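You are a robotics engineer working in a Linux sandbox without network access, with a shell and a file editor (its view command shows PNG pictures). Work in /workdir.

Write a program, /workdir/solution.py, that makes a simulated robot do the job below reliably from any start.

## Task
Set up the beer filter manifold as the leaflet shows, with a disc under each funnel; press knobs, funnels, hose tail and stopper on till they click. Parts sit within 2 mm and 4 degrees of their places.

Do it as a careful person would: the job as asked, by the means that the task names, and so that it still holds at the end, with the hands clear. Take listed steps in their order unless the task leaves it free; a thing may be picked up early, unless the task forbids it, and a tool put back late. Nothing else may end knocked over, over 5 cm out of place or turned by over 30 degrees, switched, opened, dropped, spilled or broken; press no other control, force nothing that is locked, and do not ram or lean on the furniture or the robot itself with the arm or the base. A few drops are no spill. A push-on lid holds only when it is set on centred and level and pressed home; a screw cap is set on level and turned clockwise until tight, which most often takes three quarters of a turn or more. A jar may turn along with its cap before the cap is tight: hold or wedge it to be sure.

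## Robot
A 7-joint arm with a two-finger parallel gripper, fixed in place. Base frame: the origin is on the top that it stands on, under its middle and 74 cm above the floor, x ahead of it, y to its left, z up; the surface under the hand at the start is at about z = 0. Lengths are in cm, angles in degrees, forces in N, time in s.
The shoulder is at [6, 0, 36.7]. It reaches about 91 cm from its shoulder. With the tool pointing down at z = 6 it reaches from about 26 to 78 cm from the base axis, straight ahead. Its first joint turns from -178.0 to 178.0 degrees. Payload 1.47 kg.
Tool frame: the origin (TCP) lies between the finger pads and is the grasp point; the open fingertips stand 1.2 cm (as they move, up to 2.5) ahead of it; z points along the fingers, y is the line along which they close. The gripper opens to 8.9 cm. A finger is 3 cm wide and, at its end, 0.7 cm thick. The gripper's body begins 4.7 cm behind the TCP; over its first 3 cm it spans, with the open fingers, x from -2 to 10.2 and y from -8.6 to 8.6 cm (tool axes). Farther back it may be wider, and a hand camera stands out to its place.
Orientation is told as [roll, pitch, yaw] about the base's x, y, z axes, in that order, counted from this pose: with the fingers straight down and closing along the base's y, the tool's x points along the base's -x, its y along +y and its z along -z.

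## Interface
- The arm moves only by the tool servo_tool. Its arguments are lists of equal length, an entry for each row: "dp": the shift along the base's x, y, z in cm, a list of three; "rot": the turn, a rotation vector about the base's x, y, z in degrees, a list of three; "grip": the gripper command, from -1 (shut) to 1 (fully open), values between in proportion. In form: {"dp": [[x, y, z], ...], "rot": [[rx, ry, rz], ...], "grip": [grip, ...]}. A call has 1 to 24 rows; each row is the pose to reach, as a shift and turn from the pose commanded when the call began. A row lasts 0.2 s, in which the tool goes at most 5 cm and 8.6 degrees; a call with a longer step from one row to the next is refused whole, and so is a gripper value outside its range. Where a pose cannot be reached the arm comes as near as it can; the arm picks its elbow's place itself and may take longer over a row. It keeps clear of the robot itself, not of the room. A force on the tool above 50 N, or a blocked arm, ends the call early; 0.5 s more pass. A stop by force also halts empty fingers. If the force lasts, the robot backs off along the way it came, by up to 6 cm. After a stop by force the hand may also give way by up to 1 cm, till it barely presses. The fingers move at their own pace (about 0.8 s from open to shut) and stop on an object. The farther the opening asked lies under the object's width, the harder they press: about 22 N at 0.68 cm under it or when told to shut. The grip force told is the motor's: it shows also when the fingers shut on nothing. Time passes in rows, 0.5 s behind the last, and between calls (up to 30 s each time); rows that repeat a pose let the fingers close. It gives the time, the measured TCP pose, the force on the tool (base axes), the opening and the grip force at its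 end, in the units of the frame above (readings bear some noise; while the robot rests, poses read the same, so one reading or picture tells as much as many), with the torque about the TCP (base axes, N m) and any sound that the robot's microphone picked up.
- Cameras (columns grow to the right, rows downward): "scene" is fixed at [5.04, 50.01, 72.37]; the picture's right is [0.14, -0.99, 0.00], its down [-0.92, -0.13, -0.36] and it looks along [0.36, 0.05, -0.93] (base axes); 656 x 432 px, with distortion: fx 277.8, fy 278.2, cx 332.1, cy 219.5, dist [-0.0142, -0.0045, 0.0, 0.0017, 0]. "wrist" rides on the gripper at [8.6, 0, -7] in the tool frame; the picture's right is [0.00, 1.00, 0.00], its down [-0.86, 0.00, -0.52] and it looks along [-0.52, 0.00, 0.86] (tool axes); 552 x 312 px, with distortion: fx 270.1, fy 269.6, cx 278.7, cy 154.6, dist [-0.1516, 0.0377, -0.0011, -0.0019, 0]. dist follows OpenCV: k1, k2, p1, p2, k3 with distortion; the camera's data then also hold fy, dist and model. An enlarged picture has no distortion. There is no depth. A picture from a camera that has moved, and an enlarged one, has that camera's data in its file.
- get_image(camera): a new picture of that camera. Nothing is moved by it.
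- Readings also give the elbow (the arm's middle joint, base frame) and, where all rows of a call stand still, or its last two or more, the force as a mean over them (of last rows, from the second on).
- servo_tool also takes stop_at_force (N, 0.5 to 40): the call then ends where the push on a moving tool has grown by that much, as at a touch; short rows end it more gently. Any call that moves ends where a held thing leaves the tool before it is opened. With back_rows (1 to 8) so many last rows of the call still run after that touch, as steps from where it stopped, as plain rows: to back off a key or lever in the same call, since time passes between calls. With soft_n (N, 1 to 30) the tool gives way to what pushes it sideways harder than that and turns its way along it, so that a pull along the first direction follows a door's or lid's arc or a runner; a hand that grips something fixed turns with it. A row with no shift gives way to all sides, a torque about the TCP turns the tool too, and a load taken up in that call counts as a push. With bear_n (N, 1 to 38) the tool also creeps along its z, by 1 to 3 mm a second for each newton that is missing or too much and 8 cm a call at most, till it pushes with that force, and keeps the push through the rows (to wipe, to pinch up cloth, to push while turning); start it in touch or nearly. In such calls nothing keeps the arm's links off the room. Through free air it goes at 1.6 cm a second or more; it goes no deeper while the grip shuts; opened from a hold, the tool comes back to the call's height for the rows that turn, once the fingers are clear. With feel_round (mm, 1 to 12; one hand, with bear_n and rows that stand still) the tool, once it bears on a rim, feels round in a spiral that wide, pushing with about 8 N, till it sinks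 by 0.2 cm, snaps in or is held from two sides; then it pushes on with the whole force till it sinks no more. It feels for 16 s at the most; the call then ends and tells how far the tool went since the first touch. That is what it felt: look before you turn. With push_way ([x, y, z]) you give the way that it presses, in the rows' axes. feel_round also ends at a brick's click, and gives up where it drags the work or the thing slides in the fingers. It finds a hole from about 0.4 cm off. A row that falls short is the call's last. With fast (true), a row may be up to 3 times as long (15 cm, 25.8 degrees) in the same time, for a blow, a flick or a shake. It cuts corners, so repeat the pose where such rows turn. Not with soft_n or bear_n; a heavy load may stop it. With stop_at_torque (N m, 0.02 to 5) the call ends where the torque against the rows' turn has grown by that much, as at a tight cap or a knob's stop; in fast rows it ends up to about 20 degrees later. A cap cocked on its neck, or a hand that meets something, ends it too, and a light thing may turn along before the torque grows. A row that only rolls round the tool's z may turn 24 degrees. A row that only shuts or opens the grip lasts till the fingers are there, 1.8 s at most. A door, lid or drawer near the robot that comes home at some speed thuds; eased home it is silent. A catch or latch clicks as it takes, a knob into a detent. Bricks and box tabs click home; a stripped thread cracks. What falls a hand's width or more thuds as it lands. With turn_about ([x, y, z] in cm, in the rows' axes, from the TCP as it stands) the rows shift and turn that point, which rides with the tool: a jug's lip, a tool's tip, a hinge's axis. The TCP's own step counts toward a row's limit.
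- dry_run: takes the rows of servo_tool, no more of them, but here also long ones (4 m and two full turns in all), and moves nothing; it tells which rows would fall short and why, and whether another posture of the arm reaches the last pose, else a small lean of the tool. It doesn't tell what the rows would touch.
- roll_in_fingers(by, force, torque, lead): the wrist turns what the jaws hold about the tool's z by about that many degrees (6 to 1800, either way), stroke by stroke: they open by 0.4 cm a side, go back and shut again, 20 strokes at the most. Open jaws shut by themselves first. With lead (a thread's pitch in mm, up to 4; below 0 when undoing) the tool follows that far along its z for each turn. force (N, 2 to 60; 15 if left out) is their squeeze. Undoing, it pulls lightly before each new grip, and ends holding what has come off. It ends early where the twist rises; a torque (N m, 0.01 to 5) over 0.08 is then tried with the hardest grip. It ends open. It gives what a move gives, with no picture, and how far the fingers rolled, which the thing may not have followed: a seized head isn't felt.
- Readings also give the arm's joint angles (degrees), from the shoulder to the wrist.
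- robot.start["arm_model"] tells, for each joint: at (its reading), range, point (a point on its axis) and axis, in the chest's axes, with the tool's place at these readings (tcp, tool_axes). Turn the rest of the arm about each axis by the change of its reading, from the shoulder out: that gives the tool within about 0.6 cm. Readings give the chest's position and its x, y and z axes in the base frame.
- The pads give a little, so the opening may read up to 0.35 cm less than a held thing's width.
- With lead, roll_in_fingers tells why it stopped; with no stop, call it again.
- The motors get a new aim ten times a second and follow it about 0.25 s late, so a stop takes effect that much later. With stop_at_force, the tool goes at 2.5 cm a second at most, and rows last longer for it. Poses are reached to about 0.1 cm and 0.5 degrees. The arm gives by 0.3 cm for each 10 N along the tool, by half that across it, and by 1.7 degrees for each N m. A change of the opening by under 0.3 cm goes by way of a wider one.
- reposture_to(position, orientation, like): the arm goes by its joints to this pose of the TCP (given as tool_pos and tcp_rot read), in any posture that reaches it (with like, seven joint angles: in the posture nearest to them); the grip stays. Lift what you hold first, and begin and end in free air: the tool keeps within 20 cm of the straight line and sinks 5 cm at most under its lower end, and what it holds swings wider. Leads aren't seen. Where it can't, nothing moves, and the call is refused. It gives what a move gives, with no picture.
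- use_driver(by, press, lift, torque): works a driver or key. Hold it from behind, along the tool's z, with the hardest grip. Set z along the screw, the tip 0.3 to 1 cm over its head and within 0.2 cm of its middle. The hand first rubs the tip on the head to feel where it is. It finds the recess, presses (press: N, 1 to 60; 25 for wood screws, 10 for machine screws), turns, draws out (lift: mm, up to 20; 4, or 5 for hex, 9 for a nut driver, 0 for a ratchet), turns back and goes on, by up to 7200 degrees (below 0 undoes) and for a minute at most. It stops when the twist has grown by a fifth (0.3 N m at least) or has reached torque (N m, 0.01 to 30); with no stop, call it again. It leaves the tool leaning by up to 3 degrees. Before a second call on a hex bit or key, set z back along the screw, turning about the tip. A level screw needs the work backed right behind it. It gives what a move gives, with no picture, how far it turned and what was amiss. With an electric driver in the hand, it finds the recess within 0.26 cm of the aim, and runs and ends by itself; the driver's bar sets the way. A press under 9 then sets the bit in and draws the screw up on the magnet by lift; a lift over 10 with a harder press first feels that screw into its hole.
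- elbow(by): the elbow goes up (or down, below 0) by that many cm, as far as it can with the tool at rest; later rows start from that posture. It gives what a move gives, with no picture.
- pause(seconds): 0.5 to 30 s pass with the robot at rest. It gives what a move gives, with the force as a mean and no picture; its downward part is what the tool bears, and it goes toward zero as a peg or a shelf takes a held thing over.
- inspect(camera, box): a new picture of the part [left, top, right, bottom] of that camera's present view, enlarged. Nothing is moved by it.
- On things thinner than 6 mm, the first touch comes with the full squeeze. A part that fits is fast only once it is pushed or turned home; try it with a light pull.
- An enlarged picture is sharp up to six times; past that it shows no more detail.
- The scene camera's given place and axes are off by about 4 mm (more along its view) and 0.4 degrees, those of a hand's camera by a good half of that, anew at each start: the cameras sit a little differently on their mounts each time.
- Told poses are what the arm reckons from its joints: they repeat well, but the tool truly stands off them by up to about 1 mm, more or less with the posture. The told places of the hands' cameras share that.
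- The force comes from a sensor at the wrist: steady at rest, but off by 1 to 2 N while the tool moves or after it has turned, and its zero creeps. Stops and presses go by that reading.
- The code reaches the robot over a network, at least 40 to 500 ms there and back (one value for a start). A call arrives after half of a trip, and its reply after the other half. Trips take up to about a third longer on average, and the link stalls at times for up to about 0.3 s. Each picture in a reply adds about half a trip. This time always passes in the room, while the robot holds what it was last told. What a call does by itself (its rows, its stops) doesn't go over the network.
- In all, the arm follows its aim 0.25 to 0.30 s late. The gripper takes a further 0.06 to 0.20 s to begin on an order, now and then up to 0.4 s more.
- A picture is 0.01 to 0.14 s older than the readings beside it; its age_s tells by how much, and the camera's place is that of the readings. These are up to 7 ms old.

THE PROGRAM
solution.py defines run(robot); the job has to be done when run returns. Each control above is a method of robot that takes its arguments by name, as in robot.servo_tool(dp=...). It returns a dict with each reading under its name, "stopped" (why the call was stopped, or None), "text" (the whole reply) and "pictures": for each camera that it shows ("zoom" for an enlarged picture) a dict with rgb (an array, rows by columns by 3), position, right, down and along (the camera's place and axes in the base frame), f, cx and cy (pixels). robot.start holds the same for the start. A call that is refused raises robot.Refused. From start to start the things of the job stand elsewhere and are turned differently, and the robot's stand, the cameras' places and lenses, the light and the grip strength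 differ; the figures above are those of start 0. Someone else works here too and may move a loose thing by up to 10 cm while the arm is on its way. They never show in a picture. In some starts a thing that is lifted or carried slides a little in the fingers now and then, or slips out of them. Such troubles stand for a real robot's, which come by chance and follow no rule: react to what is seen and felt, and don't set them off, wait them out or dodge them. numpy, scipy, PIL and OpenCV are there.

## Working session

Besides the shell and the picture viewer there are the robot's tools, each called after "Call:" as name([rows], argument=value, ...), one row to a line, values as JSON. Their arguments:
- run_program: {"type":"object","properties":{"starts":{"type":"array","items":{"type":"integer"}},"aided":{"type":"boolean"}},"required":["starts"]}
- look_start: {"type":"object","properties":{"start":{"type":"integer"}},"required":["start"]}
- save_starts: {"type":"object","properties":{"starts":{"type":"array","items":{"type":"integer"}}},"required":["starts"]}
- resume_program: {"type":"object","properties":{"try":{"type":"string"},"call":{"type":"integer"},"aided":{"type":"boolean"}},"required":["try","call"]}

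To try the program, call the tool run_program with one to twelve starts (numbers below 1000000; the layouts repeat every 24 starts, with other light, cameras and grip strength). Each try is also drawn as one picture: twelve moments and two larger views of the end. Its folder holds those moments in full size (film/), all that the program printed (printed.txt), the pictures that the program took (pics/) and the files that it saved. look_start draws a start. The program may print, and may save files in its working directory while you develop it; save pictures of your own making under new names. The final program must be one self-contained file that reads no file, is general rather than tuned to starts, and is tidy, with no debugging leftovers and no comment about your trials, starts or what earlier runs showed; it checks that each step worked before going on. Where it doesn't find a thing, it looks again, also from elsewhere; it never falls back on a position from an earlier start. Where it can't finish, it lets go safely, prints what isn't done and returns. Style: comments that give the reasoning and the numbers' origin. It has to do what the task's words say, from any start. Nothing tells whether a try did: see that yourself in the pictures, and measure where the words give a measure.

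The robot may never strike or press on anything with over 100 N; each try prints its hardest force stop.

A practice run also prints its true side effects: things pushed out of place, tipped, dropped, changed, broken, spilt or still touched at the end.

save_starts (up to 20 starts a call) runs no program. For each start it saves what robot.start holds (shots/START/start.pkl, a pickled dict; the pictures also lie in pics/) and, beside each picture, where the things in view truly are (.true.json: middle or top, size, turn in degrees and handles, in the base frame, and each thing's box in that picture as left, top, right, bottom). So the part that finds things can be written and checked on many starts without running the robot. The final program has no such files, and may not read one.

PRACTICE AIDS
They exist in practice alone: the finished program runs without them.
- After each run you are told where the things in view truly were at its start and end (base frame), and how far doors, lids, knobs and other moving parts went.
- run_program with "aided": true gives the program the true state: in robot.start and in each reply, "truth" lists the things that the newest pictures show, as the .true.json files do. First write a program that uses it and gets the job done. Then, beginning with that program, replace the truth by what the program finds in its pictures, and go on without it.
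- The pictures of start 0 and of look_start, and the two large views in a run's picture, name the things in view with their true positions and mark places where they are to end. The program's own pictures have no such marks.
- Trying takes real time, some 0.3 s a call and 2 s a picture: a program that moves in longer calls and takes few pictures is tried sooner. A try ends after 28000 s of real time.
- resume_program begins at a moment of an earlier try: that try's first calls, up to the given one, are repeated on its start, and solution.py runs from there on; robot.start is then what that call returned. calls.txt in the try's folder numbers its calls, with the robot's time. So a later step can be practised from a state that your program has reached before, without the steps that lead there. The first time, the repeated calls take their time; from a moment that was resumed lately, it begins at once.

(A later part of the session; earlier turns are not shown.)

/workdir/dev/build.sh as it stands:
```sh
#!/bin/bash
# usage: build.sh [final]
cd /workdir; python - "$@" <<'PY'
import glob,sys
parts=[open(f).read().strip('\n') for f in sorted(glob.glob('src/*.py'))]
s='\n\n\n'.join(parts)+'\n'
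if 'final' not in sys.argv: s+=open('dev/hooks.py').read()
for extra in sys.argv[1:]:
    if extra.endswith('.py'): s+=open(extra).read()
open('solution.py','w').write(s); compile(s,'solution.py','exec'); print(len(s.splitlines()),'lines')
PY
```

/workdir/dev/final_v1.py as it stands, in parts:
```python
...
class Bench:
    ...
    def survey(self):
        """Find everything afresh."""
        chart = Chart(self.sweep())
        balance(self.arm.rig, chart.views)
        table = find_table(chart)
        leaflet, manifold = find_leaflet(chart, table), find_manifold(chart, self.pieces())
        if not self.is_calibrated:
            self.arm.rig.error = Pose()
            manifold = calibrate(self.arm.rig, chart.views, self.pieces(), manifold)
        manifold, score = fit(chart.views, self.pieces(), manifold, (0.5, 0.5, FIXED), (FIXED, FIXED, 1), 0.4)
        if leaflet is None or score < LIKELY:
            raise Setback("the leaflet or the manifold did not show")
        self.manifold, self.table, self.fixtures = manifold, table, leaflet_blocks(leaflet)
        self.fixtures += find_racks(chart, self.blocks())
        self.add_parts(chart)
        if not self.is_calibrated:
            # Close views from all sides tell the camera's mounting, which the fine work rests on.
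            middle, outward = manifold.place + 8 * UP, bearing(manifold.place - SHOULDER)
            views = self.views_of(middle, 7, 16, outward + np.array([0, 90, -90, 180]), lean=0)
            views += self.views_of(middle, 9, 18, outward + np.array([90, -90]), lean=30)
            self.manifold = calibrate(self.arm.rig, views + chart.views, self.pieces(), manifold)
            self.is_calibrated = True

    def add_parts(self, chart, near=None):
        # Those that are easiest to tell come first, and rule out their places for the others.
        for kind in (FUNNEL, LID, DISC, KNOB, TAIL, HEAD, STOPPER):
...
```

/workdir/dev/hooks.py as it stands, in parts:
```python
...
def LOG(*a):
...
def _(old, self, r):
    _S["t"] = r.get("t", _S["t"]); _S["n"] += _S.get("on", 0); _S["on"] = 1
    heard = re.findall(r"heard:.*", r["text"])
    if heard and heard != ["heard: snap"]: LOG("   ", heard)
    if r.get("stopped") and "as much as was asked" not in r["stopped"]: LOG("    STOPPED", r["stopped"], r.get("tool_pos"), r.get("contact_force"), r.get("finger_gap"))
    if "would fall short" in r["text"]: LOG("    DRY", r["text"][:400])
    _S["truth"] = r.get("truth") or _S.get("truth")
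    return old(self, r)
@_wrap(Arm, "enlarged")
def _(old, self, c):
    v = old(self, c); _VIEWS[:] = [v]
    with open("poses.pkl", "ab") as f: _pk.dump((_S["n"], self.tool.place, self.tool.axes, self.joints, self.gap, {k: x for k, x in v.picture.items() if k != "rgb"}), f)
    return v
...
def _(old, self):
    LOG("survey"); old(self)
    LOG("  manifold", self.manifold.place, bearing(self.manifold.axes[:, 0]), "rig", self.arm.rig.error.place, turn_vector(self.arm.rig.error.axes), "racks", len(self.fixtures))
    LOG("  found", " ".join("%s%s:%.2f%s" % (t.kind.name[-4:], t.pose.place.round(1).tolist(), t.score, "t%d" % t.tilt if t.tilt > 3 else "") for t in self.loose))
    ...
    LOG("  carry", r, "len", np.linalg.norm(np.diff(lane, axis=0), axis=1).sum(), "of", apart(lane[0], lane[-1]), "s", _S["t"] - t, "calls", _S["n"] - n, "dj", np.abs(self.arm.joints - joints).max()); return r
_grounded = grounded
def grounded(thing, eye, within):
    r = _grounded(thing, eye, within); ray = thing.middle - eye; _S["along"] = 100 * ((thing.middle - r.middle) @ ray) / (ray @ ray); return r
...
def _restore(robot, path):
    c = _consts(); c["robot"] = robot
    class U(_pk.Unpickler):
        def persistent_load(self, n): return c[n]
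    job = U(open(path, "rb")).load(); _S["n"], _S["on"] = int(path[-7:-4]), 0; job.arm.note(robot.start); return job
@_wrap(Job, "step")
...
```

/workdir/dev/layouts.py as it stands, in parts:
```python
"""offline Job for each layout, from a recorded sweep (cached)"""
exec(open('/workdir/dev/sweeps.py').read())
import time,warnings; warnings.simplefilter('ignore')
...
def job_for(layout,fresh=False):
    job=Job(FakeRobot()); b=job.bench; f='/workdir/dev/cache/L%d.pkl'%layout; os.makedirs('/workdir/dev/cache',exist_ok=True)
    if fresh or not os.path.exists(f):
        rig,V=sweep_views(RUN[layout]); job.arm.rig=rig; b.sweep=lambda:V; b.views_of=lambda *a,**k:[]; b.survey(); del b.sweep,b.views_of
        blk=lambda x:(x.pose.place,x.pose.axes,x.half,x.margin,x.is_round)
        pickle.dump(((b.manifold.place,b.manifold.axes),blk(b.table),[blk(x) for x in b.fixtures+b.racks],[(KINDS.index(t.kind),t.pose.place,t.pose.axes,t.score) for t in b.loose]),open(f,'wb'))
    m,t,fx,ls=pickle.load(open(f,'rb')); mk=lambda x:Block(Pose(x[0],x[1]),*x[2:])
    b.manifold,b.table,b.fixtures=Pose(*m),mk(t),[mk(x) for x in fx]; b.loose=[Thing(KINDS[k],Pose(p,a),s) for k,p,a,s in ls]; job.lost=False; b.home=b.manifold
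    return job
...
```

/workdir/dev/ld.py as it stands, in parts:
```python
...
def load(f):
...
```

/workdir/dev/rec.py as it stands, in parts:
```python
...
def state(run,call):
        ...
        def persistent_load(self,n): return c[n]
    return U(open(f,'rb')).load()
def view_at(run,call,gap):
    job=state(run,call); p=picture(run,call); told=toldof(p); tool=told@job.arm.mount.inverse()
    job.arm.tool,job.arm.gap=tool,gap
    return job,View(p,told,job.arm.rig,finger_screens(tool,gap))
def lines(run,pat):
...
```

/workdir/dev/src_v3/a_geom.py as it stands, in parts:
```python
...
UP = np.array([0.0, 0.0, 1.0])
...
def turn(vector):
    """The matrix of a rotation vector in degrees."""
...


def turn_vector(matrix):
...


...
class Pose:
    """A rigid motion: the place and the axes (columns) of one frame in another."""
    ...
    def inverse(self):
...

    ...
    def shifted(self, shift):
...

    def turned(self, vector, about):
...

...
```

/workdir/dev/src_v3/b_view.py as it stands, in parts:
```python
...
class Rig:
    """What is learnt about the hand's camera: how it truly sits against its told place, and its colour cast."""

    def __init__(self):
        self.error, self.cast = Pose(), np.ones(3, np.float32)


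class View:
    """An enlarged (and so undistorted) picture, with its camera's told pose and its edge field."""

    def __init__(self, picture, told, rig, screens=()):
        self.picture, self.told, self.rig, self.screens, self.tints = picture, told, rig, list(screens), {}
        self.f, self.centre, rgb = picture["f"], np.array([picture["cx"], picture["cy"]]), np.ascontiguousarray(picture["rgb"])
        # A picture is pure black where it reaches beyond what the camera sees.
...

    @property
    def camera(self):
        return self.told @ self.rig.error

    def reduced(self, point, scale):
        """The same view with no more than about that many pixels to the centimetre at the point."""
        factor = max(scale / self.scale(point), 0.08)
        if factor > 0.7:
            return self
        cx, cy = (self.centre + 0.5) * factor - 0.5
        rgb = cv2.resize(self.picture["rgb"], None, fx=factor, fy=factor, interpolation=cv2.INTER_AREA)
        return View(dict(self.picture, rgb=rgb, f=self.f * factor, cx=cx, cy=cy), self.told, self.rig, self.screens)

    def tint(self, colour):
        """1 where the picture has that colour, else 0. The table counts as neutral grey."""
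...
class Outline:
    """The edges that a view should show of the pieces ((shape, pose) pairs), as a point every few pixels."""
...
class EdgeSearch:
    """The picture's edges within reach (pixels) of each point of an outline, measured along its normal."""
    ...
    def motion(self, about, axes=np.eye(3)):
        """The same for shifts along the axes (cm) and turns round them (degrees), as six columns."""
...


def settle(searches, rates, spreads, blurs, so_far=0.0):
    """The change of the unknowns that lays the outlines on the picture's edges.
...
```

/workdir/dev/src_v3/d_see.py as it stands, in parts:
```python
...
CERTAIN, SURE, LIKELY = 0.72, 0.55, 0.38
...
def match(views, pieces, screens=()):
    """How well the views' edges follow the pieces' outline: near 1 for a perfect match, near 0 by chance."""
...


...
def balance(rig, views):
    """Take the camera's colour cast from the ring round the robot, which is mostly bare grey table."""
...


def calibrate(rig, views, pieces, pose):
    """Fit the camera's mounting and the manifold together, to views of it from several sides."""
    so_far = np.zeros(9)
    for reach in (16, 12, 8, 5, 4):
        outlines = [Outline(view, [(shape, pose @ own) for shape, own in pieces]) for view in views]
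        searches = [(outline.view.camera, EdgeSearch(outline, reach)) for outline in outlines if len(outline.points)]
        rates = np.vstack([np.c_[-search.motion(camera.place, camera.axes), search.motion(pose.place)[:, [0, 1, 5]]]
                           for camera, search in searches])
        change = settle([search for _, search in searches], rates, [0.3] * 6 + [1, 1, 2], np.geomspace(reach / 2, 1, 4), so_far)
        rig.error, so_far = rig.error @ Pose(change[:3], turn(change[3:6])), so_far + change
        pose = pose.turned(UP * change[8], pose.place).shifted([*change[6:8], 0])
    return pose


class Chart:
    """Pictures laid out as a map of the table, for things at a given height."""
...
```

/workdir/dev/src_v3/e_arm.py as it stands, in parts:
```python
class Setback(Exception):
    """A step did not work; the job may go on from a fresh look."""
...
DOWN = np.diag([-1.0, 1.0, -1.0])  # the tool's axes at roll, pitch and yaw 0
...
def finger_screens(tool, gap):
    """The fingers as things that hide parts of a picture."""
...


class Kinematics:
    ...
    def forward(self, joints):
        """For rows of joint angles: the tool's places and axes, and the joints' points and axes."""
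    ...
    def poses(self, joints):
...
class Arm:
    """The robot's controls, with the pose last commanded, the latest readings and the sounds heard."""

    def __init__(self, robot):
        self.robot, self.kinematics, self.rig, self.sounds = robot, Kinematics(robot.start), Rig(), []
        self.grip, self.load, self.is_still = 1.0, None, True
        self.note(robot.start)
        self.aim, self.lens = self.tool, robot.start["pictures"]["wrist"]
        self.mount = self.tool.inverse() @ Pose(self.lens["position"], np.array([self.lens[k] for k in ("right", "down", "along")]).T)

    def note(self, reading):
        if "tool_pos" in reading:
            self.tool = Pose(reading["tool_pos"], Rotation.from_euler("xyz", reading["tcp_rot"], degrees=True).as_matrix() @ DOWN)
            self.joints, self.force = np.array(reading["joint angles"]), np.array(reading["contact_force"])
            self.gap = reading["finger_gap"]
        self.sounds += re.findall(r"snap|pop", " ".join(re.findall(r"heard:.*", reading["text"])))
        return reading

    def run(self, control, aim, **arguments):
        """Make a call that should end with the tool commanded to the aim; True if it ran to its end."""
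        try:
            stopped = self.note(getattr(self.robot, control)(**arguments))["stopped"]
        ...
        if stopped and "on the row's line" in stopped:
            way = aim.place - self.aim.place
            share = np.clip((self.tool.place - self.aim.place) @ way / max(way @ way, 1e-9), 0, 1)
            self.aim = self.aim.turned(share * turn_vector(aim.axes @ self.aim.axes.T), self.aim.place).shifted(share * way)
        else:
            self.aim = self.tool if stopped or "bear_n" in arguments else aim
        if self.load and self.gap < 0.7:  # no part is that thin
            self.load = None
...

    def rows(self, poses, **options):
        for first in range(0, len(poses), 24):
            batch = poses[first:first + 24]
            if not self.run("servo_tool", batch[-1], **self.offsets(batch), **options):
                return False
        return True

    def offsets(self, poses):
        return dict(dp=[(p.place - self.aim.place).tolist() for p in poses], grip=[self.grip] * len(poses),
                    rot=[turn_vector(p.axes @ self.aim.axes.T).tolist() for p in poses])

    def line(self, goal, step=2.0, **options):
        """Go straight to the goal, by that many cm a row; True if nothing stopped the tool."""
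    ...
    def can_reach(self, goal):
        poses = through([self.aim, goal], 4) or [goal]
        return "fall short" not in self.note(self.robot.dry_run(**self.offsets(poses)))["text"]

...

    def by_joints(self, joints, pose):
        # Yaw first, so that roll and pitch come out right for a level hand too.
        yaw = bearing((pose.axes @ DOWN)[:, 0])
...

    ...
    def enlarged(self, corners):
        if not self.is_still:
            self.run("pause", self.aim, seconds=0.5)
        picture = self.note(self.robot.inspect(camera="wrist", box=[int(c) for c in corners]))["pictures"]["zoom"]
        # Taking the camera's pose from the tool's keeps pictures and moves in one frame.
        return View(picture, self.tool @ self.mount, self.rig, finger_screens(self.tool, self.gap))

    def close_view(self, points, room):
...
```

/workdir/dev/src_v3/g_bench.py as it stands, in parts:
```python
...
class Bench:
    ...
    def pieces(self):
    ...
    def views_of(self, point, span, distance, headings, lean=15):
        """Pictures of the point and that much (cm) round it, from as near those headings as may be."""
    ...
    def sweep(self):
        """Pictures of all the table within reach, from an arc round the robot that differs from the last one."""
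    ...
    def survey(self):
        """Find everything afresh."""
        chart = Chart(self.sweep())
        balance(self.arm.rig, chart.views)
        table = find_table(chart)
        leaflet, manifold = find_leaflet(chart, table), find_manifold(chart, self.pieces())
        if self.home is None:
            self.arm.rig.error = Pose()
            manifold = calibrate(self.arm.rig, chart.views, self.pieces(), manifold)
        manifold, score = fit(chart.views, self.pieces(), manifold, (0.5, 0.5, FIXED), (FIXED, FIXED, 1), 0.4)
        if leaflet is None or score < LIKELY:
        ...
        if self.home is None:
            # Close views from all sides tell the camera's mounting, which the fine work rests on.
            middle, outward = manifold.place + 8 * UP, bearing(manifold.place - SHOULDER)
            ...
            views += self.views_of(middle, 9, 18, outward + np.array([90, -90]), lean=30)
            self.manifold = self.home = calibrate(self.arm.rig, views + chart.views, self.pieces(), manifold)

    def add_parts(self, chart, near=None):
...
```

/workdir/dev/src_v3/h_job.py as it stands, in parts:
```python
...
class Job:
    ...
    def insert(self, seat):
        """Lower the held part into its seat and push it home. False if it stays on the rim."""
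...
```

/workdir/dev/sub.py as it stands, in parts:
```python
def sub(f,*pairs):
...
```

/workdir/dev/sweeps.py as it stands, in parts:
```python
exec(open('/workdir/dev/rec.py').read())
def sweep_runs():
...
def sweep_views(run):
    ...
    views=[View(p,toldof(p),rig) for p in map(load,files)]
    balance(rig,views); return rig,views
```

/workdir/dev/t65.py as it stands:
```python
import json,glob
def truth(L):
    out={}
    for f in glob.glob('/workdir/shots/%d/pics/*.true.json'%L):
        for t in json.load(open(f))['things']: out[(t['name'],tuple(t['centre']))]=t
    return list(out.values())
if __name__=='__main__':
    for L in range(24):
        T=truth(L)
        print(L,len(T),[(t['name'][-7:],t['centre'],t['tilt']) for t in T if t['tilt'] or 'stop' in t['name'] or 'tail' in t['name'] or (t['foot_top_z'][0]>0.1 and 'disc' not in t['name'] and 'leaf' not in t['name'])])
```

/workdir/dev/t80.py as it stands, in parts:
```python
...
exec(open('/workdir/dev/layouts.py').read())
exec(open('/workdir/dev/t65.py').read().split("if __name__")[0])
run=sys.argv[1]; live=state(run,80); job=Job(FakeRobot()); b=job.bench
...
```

```bash
cd /workdir && python - <<'EOF'
import sys; sys.path.insert(0,'dev'); from sub import sub
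sub('b_view.py',
('''    """What is learnt about the hand's camera: how it truly sits against its told place, and its colour cast."""

    def __init__(self):
        self.error, self.cast = Pose(), np.ones(3, np.float32)
''','''    """What is learnt about the robot: how the hand's camera sits against its told place, its colour cast, and the joints' zeros."""

    def __init__(self):
        self.error, self.cast, self.zeros = Pose(), np.ones(3, np.float32), np.zeros(7)
'''),
('''    """An enlarged (and so undistorted) picture, with its camera's told pose and its edge field."""

    def __init__(self, picture, told, rig, screens=()):
        self.picture, self.told, self.rig, self.screens, self.tints = picture, told, rig, list(screens), {}
''','''    """An enlarged (and so undistorted) picture, with its edge field, its camera's told pose and the joints' points and axes."""

    def __init__(self, picture, told, rig, screens=(), hinges=()):
        self.picture, self.told, self.rig, self.screens, self.hinges, self.tints = picture, told, rig, list(screens), hinges, {}
'''))
sub('d_see.py',
('''    """Fit the camera's mounting and the manifold together, to views of it from several sides."""
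    so_far = np.zeros(9)
    for reach in (16, 12, 8, 5, 4):
        outlines = [Outline(view, [(shape, pose @ own) for shape, own in pieces]) for view in views]
        searches = [(outline.view.camera, EdgeSearch(outline, reach)) for outline in outlines if len(outline.points)]
        rates = np.vstack([np.c_[-search.motion(camera.place, camera.axes), search.motion(pose.place)[:, [0, 1, 5]]]
                           for camera, search in searches])
        change = settle([search for _, search in searches], rates, [0.3] * 6 + [1, 1, 2], np.geomspace(reach / 2, 1, 4), so_far)
        rig.error, so_far = rig.error @ Pose(change[:3], turn(change[3:6])), so_far + change
        pose = pose.turned(UP * change[8], pose.place).shifted([*change[6:8], 0])
    return pose
''','''    """Fit the camera's mounting, the manifold and the joints' zeros together, to views of the manifold from several sides.

    A joint that is off by a third of a degree shifts the hand by more than a seat's chamfer, and differently in each posture.
    """
    so_far, spreads = np.zeros(16), [0.3] * 6 + [1, 1, 2] + [0.15] * 7
    for reach in (16, 12, 8, 5, 4, 4):
        outlines = [Outline(view, [(shape, pose @ own) for shape, own in pieces]) for view in views]
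        searches = {outline.view: EdgeSearch(outline, reach) for outline in outlines if len(outline.points)}
        rates = np.vstack([np.column_stack([-search.motion(view.camera.place, view.camera.axes), search.motion(pose.place)[:, [0, 1, 5]],
                                            *(-search.motion(point)[:, 3:] @ way for point, way in view.hinges)])
                           for view, search in searches.items()])
        change = settle(searches.values(), rates, spreads, np.geomspace(reach / 2, 1, 4), so_far)
        rig.error, rig.zeros, so_far = rig.error @ Pose(change[:3], turn(change[3:6])), rig.zeros + change[9:], so_far + change
        pose = pose.turned(UP * change[8], pose.place).shifted([*change[6:8], 0])
        for view in views:
            for (point, way), degrees in zip(view.hinges, change[9:]):
                view.told = view.told.turned(way * degrees, point)
    return pose
'''))
sub('e_arm.py',
('''    """The robot's controls, with the pose last commanded, the latest readings and the sounds heard."""
''','''    """The robot's controls, with the pose last commanded, the latest readings and the sounds heard.

    Tool and aim are true poses: the robot's own, told and command, with the offset that the joints' zeros make in this posture.
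    """
'''),
('''        self.aim, self.lens = self.tool, robot.start["pictures"]["wrist"]
''','''        self.command, self.lens = self.told, robot.start["pictures"]["wrist"]
'''),
('''    def note(self, reading):
        if "tool_pos" in reading:
            self.tool = Pose(reading["tool_pos"], Rotation.from_euler("xyz", reading["tcp_rot"], degrees=True).as_matrix() @ DOWN)
            self.joints, self.force = np.array(reading["joint angles"]), np.array(reading["contact_force"])
            self.gap = reading["finger_gap"]
''','''    @property
    def tool(self):
        return self.offset @ self.told

    @property
    def aim(self):
        return self.offset @ self.command

    def note(self, reading):
        if "tool_pos" in reading:
            self.told = Pose(reading["tool_pos"], Rotation.from_euler("xyz", reading["tcp_rot"], degrees=True).as_matrix() @ DOWN)
            self.joints, self.gap = np.array(reading["joint angles"]), reading["finger_gap"]
            self.offset = self.offset_at(self.joints)
'''),
('''    def run(self, control, aim, **arguments):
        """Make a call that should end with the tool commanded to the aim; True if it ran to its end."""
''','''    def offset_at(self, joints):
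        true, reckoned = self.kinematics.poses(np.array([joints + self.rig.zeros, joints]))
        return true @ reckoned.inverse()

    def run(self, control, command, **arguments):
        """Make a call that should end with that pose commanded; True if it ran to its end."""
'''),
('''            way = aim.place - self.aim.place
            share = np.clip((self.tool.place - self.aim.place) @ way / max(way @ way, 1e-9), 0, 1)
            self.aim = self.aim.turned(share * turn_vector(aim.axes @ self.aim.axes.T), self.aim.place).shifted(share * way)
        else:
            self.aim = self.tool if stopped or "bear_n" in arguments else aim
''','''            start, way = self.command, command.place - self.command.place
            share = np.clip((self.told.place - start.place) @ way / max(way @ way, 1e-9), 0, 1)
            self.command = start.turned(share * turn_vector(command.axes @ start.axes.T), start.place).shifted(share * way)
        else:
            self.command = self.told if stopped or "bear_n" in arguments else command
'''),
('''            batch = poses[first:first + 24]
            if not self.run("servo_tool", batch[-1], **self.offsets(batch), **options):
                return False
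        return True

    def offsets(self, poses):
        return dict(dp=[(p.place - self.aim.place).tolist() for p in poses], grip=[self.grip] * len(poses),
                    rot=[turn_vector(p.axes @ self.aim.axes.T).tolist() for p in poses])
''','''            batch = poses[first:first + 24]
            if not self.run("servo_tool", self.offset.inverse() @ batch[-1], **self.steps(batch), **options):
                return False
        return True

    def steps(self, poses):
        commands = [self.offset.inverse() @ pose for pose in poses]
        return dict(dp=[(pose.place - self.command.place).tolist() for pose in commands], grip=[self.grip] * len(poses),
                    rot=[turn_vector(pose.axes @ self.command.axes.T).tolist() for pose in commands])
'''),
('''self.robot.dry_run(**self.offsets(poses))''','''self.robot.dry_run(**self.steps(poses))'''),
('''    def by_joints(self, joints, pose):
''','''    def by_joints(self, joints, goal):
        pose = self.offset_at(joints).inverse() @ goal
'''),
('''            self.run("pause", self.aim, seconds=0.5)''','''            self.run("pause", self.command, seconds=0.5)'''),
('''        # Taking the camera's pose from the tool's keeps pictures and moves in one frame.
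        return View(picture, self.tool @ self.mount, self.rig, finger_screens(self.tool, self.gap))
''','''        points, ways = self.kinematics.forward(self.joints[None])[2:]
        # Taking the camera's pose from the tool's keeps pictures and moves in one frame.
        return View(picture, self.tool @ self.mount, self.rig, finger_screens(self.tool, self.gap), list(zip(points[0], ways[0])))
'''))
sub('g_bench.py',
('''        chart = Chart(self.sweep())
''','''        if self.home is None:
            self.arm.rig = Rig()
        chart = Chart(self.sweep())
'''),
('''            self.arm.rig.error = Pose()
''',''),
('''            self.manifold = self.home = calibrate(self.arm.rig, views + chart.views, self.pieces(), manifold)
''','''            self.manifold = calibrate(self.arm.rig, views + chart.views, self.pieces(), manifold)
            if match(views, [(shape, self.manifold @ own) for shape, own in self.pieces()]) < (SURE if self.sweeps < 3 else LIKELY):
                raise Setback("the views of the manifold did not agree")
            self.home = self.manifold
'''),
("""Close views from all sides tell the camera's mounting, which""","""Close views from all sides tell the camera's mounting and the joints' zeros, which"""))
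EOF
grep -n "\.force\|\.aim =" src/*.py dev/hooks.py | cut -c1-140; cat dev/sub.py
```

```text
dev/hooks.py:58:    e = self.arm.tool.place - trip.pick.tool.place; old(self, trip); LOG("  took err", e, "gap", self.arm.gap, "F", self.arm
dev/hooks.py:65:    r = old(self, seat, *a, **k); LOG("  insert", r, (self.arm.held().place - seat.place) @ self.arm.tool.axes, "F", self.ar
def sub(f,*pairs):
    f='/workdir/src/'+f if '/' not in f else f
    s=open(f).read()
    for a,b in pairs:
        assert s.count(a)==1,(f,a,s.count(a)); s=s.replace(a,b)
    open(f,'w').write(s)
```

```bash
cd /workdir && python - <<'EOF'
import sys; sys.path.insert(0,'dev'); from sub import sub
sub('/workdir/dev/hooks.py',
('''    _S["truth"] = r.get("truth") or _S.get("truth")
''','''    _S["truth"] = r.get("truth") or _S.get("truth")
    if "contact_force" in r: self.force = np.array(r["contact_force"])
'''),
('''turn_vector(self.arm.rig.error.axes), "racks", len(self.fixtures))''','''turn_vector(self.arm.rig.error.axes), "zeros", self.arm.rig.zeros, "match", _S.get("match"))'''),
('''_grounded = grounded
''','''_calibrate = calibrate
def calibrate(rig, views, pieces, pose):
    r = _calibrate(rig, views, pieces, pose); _S["match"] = round(float(match(views[:6], [(s, r @ o) for s, o in pieces])), 2); return r
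_grounded = grounded
'''),
('''    job = U(open(path, "rb")).load(); _S["n"]''','''    job = U(open(path, "rb")).load(); d = job.arm.__dict__
    if "told" not in d: d.update(told=d.pop("tool"), command=d.pop("aim"), offset=Pose()); job.arm.rig.zeros = np.zeros(7)
    _S["n"]'''),
('''_pk.dump((_S["n"], self.tool.place, self.tool.axes,''','''_pk.dump((_S["n"], self.told.place, self.told.axes,'''))
sub('/workdir/dev/rec.py',
('''    return U(open(f,'rb')).load()
''','''    job=U(open(f,'rb')).load(); d=job.arm.__dict__
    if "told" not in d: d.update(told=d.pop("tool"), command=d.pop("aim"), offset=Pose()); job.arm.rig.zeros = np.zeros(7)
    return job
'''),
('''    job.arm.tool,job.arm.gap=tool,gap
''','''    job.arm.told,job.arm.offset,job.arm.gap=tool,Pose(),gap
'''))
sub('/workdir/dev/sweeps.py',
('''    balance(rig,views); return rig,views''','''    for v in views: v.hinges=[(np.zeros(3),np.zeros(3))]*7
    balance(rig,views); return rig,views'''))
sub('/workdir/dev/t65.py',("b.sweep=lambda:V; b.views_of=lambda *a,**k:[]; b.survey(); del b.sweep,b.views_of","b.sweep=lambda:[setattr(v,'rig',job.arm.rig) or v for v in V]; b.views_of=lambda *a,**k:[]\n        with contextlib.suppress(Setback): b.survey()\n        del b.sweep,b.views_of"))
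EOF
cat > /tmp/x.py <<'EOF'

def experiment(robot):
    job = _restore(robot, "/workdir/runs/055_start107/state464.pkl"); arm, bench = job.arm, job.bench
    LOG("gap", arm.gap); arm.load = None
    for point, heading, lean in (((64, -4, 1), -110, -35), ((68, 30, 1), 110, -35)):
        try:
            bench.views_of(np.array(point, float), 14, 30, [heading], lean=lean)
            r = robot.get_image(camera="wrist")
            LOG(arm.tool.place, [(t["name"], t["centre"], t.get("tilt")) for t in r["truth"] if "head" in t["name"]])
        except Setback as s: LOG(s)
EOF
dev/build.sh /tmp/x.py
```

```text
2174 linesTraceback (most recent call last):
  File "<stdin>", line 30, in <module>
  File "/workdir/dev/sub.py", line 5, in sub
    assert s.count(a)==1,(f,a,s.count(a)); s=s.replace(a,b)
           ^^^^^^^^^^^^^
AssertionError: ('/workdir/dev/t65.py', 'b.sweep=lambda:V; b.views_of=lambda *a,**k:[]; b.survey(); del b.sweep,b.views_of', 0)
```

Call:
resume_program(try="055_start107", call=464, aided=true)

```text
start 107: the program ran to its end; ended at 850 s after 13 calls; force stops 0; side effects: none; picture: runs/060_start107/film.png
truly, at the start (base frame, cm): filter manifold middle [28.1, 16.4, 4.1], turned -95.0 degrees; filter head middle [43.4, -36.5, 2.7], turned -1.0 degrees; sintered disc middle [30.8, -13.4, 2.1], turned -84.0 degrees; funnel lid middle [23.5, 50.2, 1.4], turned 5.0 degrees; filter head middle [27.7, -41.6, 2.7], turned -141.0 degrees; sintered disc middle [31.6, -21.4, 2.1], turned -84.0 degrees; funnel lid middle [2.0, 24.4, 1.4], turned 130.0 degrees; filter head middle [14.3, -33.9, 2.7], turned 14.0 degrees; sintered disc middle [32.4, -29.3, 2.1], turned -84.0 degrees; funnel lid middle [14.7, 43.2, 1.4],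 turned 129.0 degrees; filter funnel middle [33.2, 48.7, 3.4], turned -33.0 degrees; valve knob middle [45.8, 53.6, 1.0], turned -128.0 degrees; filter funnel middle [4.3, 55.7, 3.4], turned -110.0 degrees; valve knob middle [44.7, 34.9, 1.0], turned 156.0 degrees; filter funnel middle [23.9, 60.4, 3.4], turned 66.0 degrees; valve knob middle [0.3, 43.5, 1.0], turned -107.0 degrees
truly, at the end (base frame, cm): filter manifold middle [28.1, 16.3, 4.1], turned -95.0 degrees; filter head middle [37.0, 51.3, 1.7], turned 65.0 degrees; sintered disc middle [30.8, -13.4, 2.1], turned -84.0 degrees; funnel lid middle [23.5, 50.2, 1.4], turned 5.0 degrees; filter head middle [27.7, -41.6, 2.7], turned -141.0 degrees; sintered disc middle [31.6, -21.4, 2.1], turned -84.0 degrees; funnel lid middle [2.0, 24.4, 1.4], turned 130.0 degrees; filter head middle [29.1, 25.8, 8.3], turned 92.0 degrees; sintered disc middle [32.4, -29.3, 2.1], turned -84.0 degrees; funnel lid middle [14.7, 43.2, 1.4], turned 129.0 degrees; filter funnel middle [32.9, 48.7, 3.4], turned -33.0 degrees; valve knob middle [22.2, 7.3, 5.8], turned -83.0 degrees; filter funnel middle [4.3, 55.7, 3.4], turned -110.0 degrees; valve knob middle [23.9, 26.2, 5.8], turned -108.0 degrees; filter funnel middle [23.9, 60.4, 3.4], turned 66.0 degrees; valve knob middle [23.1, 16.8, 5.8], turned -147.0 degrees
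```

```bash
cd /workdir && grep -n "b.sweep" dev/t65.py dev/layouts.py | cut -c1-200; grep -E "PLAN|FEEL|insert|PRINT|STOPPED|check.*False|PRESSED|unmoved False|load |look_round" runs/055_start104/log.txt | grep -vE "it sank and bears" | cut -c14-190 | sed -n 1,95p
```

```text
dev/layouts.py:10:        rig,V=sweep_views(RUN[layout]); job.arm.rig=rig; b.sweep=lambda:V; b.views_of=lambda *a,**k:[]; b.survey(); del b.sweep,b.views_of
73] PLAN valve knob [30.37, 23.27, 0.0] t0 -> left valve a0 w2.4 tip [0.0, 0.25] gaps 4.16 0.6
88] PRINT Looking again, as the valve knob is not where it was.
98] look_round [30.4, 23.42, 1.0] gone [] new [('valve knob', [26.1, 18.5, 1.0], 0, np.float64(0.89))]
98] PLAN valve knob [26.09, 18.5, 0.0] t0 -> left valve a0 w2.4 tip [0.0, 0.25] gaps 2.48 0.61
120]   load 0.85 d [-0.07, 0.03, 0.04] turn [0.42, 0.45, -0.0]
127]   FEEL [0.05, 0.1, 0.94]
128]   insert True [-0.03, 0.08, -0.01] F [0.34, -0.42, -0.1] ['snap']
131] PLAN valve knob [44.41, 28.61, 0.0] t0 -> middle valve a0 w2.4 tip [0.0, 0.25] gaps 3.13 0.53
156]   load 0.81 d [-0.0, 0.03, -0.0] turn [-0.02, 0.12, -0.0]
161]   FEEL [0.02, 0.11, 0.94]
162]   insert True [-0.0, 0.1, 0.05] F [-0.22, 0.34, -0.3] ['snap']
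165] PLAN valve knob [44.09, 51.48, 0.0] t0 -> right valve a0 w2.4 tip [0.0, 0.25] gaps 5.32 0.53
189]   load 0.81 d [0.06, 0.03, -0.03] turn [0.03, -0.27, 0.0]
192]   insert True [-0.04, 0.05, -0.02] F [-1.22, 0.19, 3.0] ['snap']
195] PLAN hose tail [29.35, -17.55, 0.0] t0 -> red port a0 w2.1 tip [0.0, 1.55] gaps 3.13 0.36
219]   load 0.82 d [-0.05, 0.02, 0.01] turn [-0.05, -0.1, -0.0]
222]   insert True [0.04, -0.01, -0.0] F [1.2, 0.08, 1.5] ['snap']
225] PLAN stopper [51.68, -26.54, 0.0] t0 -> black port a0 w2.1 tip [0.0, 1.55] gaps 3.01 0.35
244]   load 0.68 d [0.07, 0.03, -0.12] turn [-0.2, -0.33, -0.0]
251]   insert True [0.01, -0.04, -0.16] F [0.45, 0.67, -1.1] []
254] PRINT Looking again, as the stopper is not home.
267]   PRESSED ['snap']
274] PLAN filter head [28.38, -5.7, 0.0] t0 -> left socket a0 w4.8 tip [0.0, 3.48] gaps 6.05 2.49
293]   load 0.76 d [-0.06, 0.0, 0.1] turn [0.43, -0.44, -0.0]
299]   insert True [0.03, 0.08, -0.0] F [-0.22, -0.48, -0.71] []
302] PLAN filter head [46.9, -39.18, 0.0] t0 -> middle socket a0 w4.8 tip [0.0, 3.48] gaps 4.2 2.77
325]   load 0.67 d [0.1, -0.0, -0.08] turn [0.59, -0.14, 0.0]
328]   insert True [-0.01, -0.0, 0.01] F [0.42, -0.26, -0.4] []
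331] PLAN filter head [15.23, -30.79, 0.0] t0 -> right socket a0 w4.8 tip [0.0, 3.48] gaps 4.0 2.44
352]   load 0.73 d [-0.02, 0.04, -0.02] turn [-0.34, -0.25, -0.0]
355]   insert True [0.01, 0.07, 0.01] F [-0.53, -0.79, -0.4] []
358] PLAN disc [34.71, -25.53, 1.8] t0 -> left socket a0 w4.0 tip [0.0, -0.9] gaps 0.3 4.65
377]   load 0.78 d [-0.0, 0.02, 0.0] turn [0.57, -0.07, -0.0]
384]   FEEL [0.12, -0.28, -0.0]
385]   insert False [0.08, -0.26, -1.44] F [-0.1, -0.43, -0.9] []
392]   load 0.8 d [-0.0, 0.0, 0.03] turn [0.02, -0.28, -0.0]
399]   FEEL [0.24, -0.22, 0.03]
400]   insert False [0.19, -0.19, -1.4] F [0.15, -0.68, -0.61] []
407]   load 0.81 d [-0.0, 0.0, -0.0] turn [0.05, -0.02, 0.0]
412]   FEEL [-0.18, -0.94, 0.02]
413]   insert True [-0.11, -0.99, -1.38] F [-1.5, -0.09, -1.31] []
442] PLAN disc [34.69, -33.51, 1.8] t0 -> middle socket a0 w4.0 tip [0.0, -0.9] gaps 0.3 4.12
465]   load 0.69 d [-0.0, 0.04, -0.09] turn [-0.23, 1.46, 0.0]
470]   FEEL [-0.15, -0.05, 0.03]
471]   insert False [-0.22, 0.01, -1.53] F [0.03, 0.42, -0.6] []
478]   load 0.67 d [-0.0, -0.0, -0.01] turn [-0.1, 0.14, 0.0]
485]   FEEL [-0.35, -0.62, 0.13]
486]   insert True [-0.41, -0.52, -1.45] F [-0.67, -0.49, -0.87] []
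517] PLAN disc [34.68, -41.47, 1.8] t0 -> right socket a0 w4.0 tip [0.0, -0.9] gaps 0.3 4.1
538]   load 0.73 d [-0.0, 0.02, 0.01] turn [-0.36, -0.3, 0.0]
545]   FEEL [0.28, -0.49, 0.05]
546]   insert False [0.31, -0.48, -1.42] F [-0.76, -0.26, -1.0] []
553]   load 0.74 d [-0.0, -0.0, -0.0] turn [-0.11, 0.09, -0.0]
560]   FEEL [0.25, -0.24, 0.01]
561]   insert False [0.23, -0.28, -1.43] F [-0.12, -0.46, -1.49] []
568]   load 0.73 d [-0.0, 0.0, 0.0] turn [0.02, -0.05, 0.0]
573]   FEEL [0.2, -0.19, 0.0]
574]   insert False [0.18, -0.19, -1.44] F [0.0, -0.0, -0.5] []
575] PRINT Looking again, as the disc did not go into its seat.
576]   load 0.79 d [-0.0, 0.0, -0.0] turn [0.06, 0.04, -0.0]
591]   check disc False 0.0 dz -0.34 off 0.17 tilt 3.08 views 2
607] look_round [43.55, 11.11, 10.58] gone [] new []
607] PLAN disc [4.64, -38.0, 0.02] t0 -> right socket a0 w4.0 tip [0.0, 0.15] gaps 12.65 4.63
632]   load 0.75 d [-0.0, 0.03, 0.01] turn [0.35, 2.41, -0.0]
638]   insert True [-0.01, -0.06, -0.38] F [-0.03, 0.51, -0.6] []
653]     STOPPED stopped in row 1: the held thing left the tool; the commanded pose is now the measured one [43.42, 11.27, 13.42] [0.1, -1.6, 0.9] 4.44
670] PLAN funnel [28.97, 45.39, 0.0] t0 -> left socket a0 w5.6 tip [0.0, 4.3] gaps 4.3 5.59
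690]     STOPPED stopped in row 24: the held thing left the tool; the commanded pose is now the measured one [29.9, 10.1, 14.96] [1.0, 0.4, 0.3] 0.0
690] PRINT Looking again, as it slipped out of the fingers.
699]   check funnel False 0.0 dz 0.24 off 0.11 tilt 0.9 views 2
715] look_round [43.53, -7.92, 10.1] gone [] new []
725] look_round [29.9, 10.1, 14.96] gone [] new [('funnel', [34.6, 27.3, 2.9], 90, np.float64(0.86))]
725] PLAN funnel [35.51, 24.04, 2.9] t90 -> left socket a55 w5.6 tip [0.9, 5.17] gaps 4.74 4.87
753]   load 0.96 d [0.11, 0.01, -0.09] turn [0.07, 0.63, 0.1]
759]   insert True [-0.0, 0.04, -0.03] F [-0.04, 0.2, -0.22] ['snap']
762] PLAN funnel [31.61, 56.42, 0.0] t0 -> middle socket a0 w5.6 tip [0.0, 4.3] gaps 8.61 4.47
786]   load 0.86 d [0.07, 0.01, -0.1] turn [0.17, -0.13, 0.0]
790]   insert True [-0.07, -0.04, -0.01] F [0.32, 0.64, -1.0] ['snap']
793] PLAN funnel [13.26, 51.04, 0.0] t0 -> right socket a0 w5.6 tip [0.0, 4.3] gaps 16.14 5.15
817]   load 0.89 d [0.1, 0.02, -0.09] turn [-0.0, -0.26, -0.0]
823]   insert True [-0.02, 0.01, 0.02] F [0.26, 0.47, -0.9] ['snap']
826] PLAN lid [19.34, 20.87, 0.0] t0 -> left socket a0 w1.6 tip [0.0, 1.15] gaps 0.95 4.27
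837] PRINT Looking again, as the lid is not where it was.
847] look_round [19.34, 20.87, 1.4] gone [] new [('lid', [14.1, 19.2, 1.4], 0, np.float64(0.85))]
847] PLAN lid [14.06, 19.17, 0.0] t0 -> left socket a-25 w1.6 tip [-0.06, 1.71] gaps 0.51 4.58
871]   load 0.87 d [-0.73, 0.02, 0.48] turn [0.03, 0.06, -0.02]
874]   insert True [-0.08, -0.01, 0.07] F [-0.66, 0.52, -0.68] []
877] PLAN lid [44.58, 36.44, 0.0] t0 -> middle socket a0 w1.6 tip [0.0, 1.15] gaps 6.74 4.74
900]   load 0.88 d [0.04, 0.02, 0.05] turn [0.03, 0.23, 0.0]
903]   insert True [-0.02, -0.07, 0.05] F [-0.29, 0.57, -0.5] []
906] PLAN lid [-1.47, 31.55, 0.0] t0 -> right socket a0 w1.6 tip [0.0, 1.15] gaps 4.15 4.93
938]   load 0.86 d [-0.05, 0.03, 0.18] turn [-0.12, 0.41, -0.0]
944]   insert True [0.01, -0.03, 0.02] F [0.01, 0.2, -0.9] []
```

```bash
cd /workdir && for r in 105 106; do grep -B5 -A5 "PRINT Looking again, as the valve knob is not home" runs/055_start$r/log.txt | grep -E "insert|check|PRESSED|FEEL|load|heard" | cut -c14-150; echo; done
```

```text
152]   load 0.83 d [0.03, -0.0, -0.04] turn [-0.02, -0.82, 0.0]
159]   insert True [0.01, -0.1, -0.03] F [-0.65, 0.34, -1.15] []
162]   check valve knob True 0.87 dz 0.05 off 0.06 tilt 0.3 views 1
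169]   check valve knob True 0.85 dz 0.07 off 0.04 tilt 0.1 views 2
175]   PRESSED ['snap']
184]   check valve knob True 0.82 dz 0.02 off 0.07 tilt 0.16 views 2

103]   FEEL [-0.07, -0.01, 0.85]
104]   insert True [-0.03, 0.01, -0.01] F [1.23, -0.95, 3.91] ['snap']
105]     ['heard: pop']
107]   check valve knob True 0.9 dz -0.0 off 0.06 tilt 0.24 views 1
114]   check valve knob True 0.89 dz 0.03 off 0.06 tilt 0.19 views 2
120]   PRESSED ['snap', 'pop', 'snap']
127]   check valve knob True 0.82 dz 0.08 off 0.05 tilt 0.11 views 2
149]   load 0.84 d [-0.01, 0.01, -0.04] turn [-0.08, -0.56, 0.01]
156]   insert True [0.02, -0.02, -0.03] F [-0.41, 0.63, -1.77] []
159]   check valve knob True 0.9 dz 0.02 off 0.06 tilt 0.25 views 1
166]   check valve knob True 0.89 dz 0.04 off 0.06 tilt 0.11 views 2
172]   PRESSED ['snap']
181]   check valve knob True 0.84 dz 0.02 off 0.04 tilt 0.16 views 2
```

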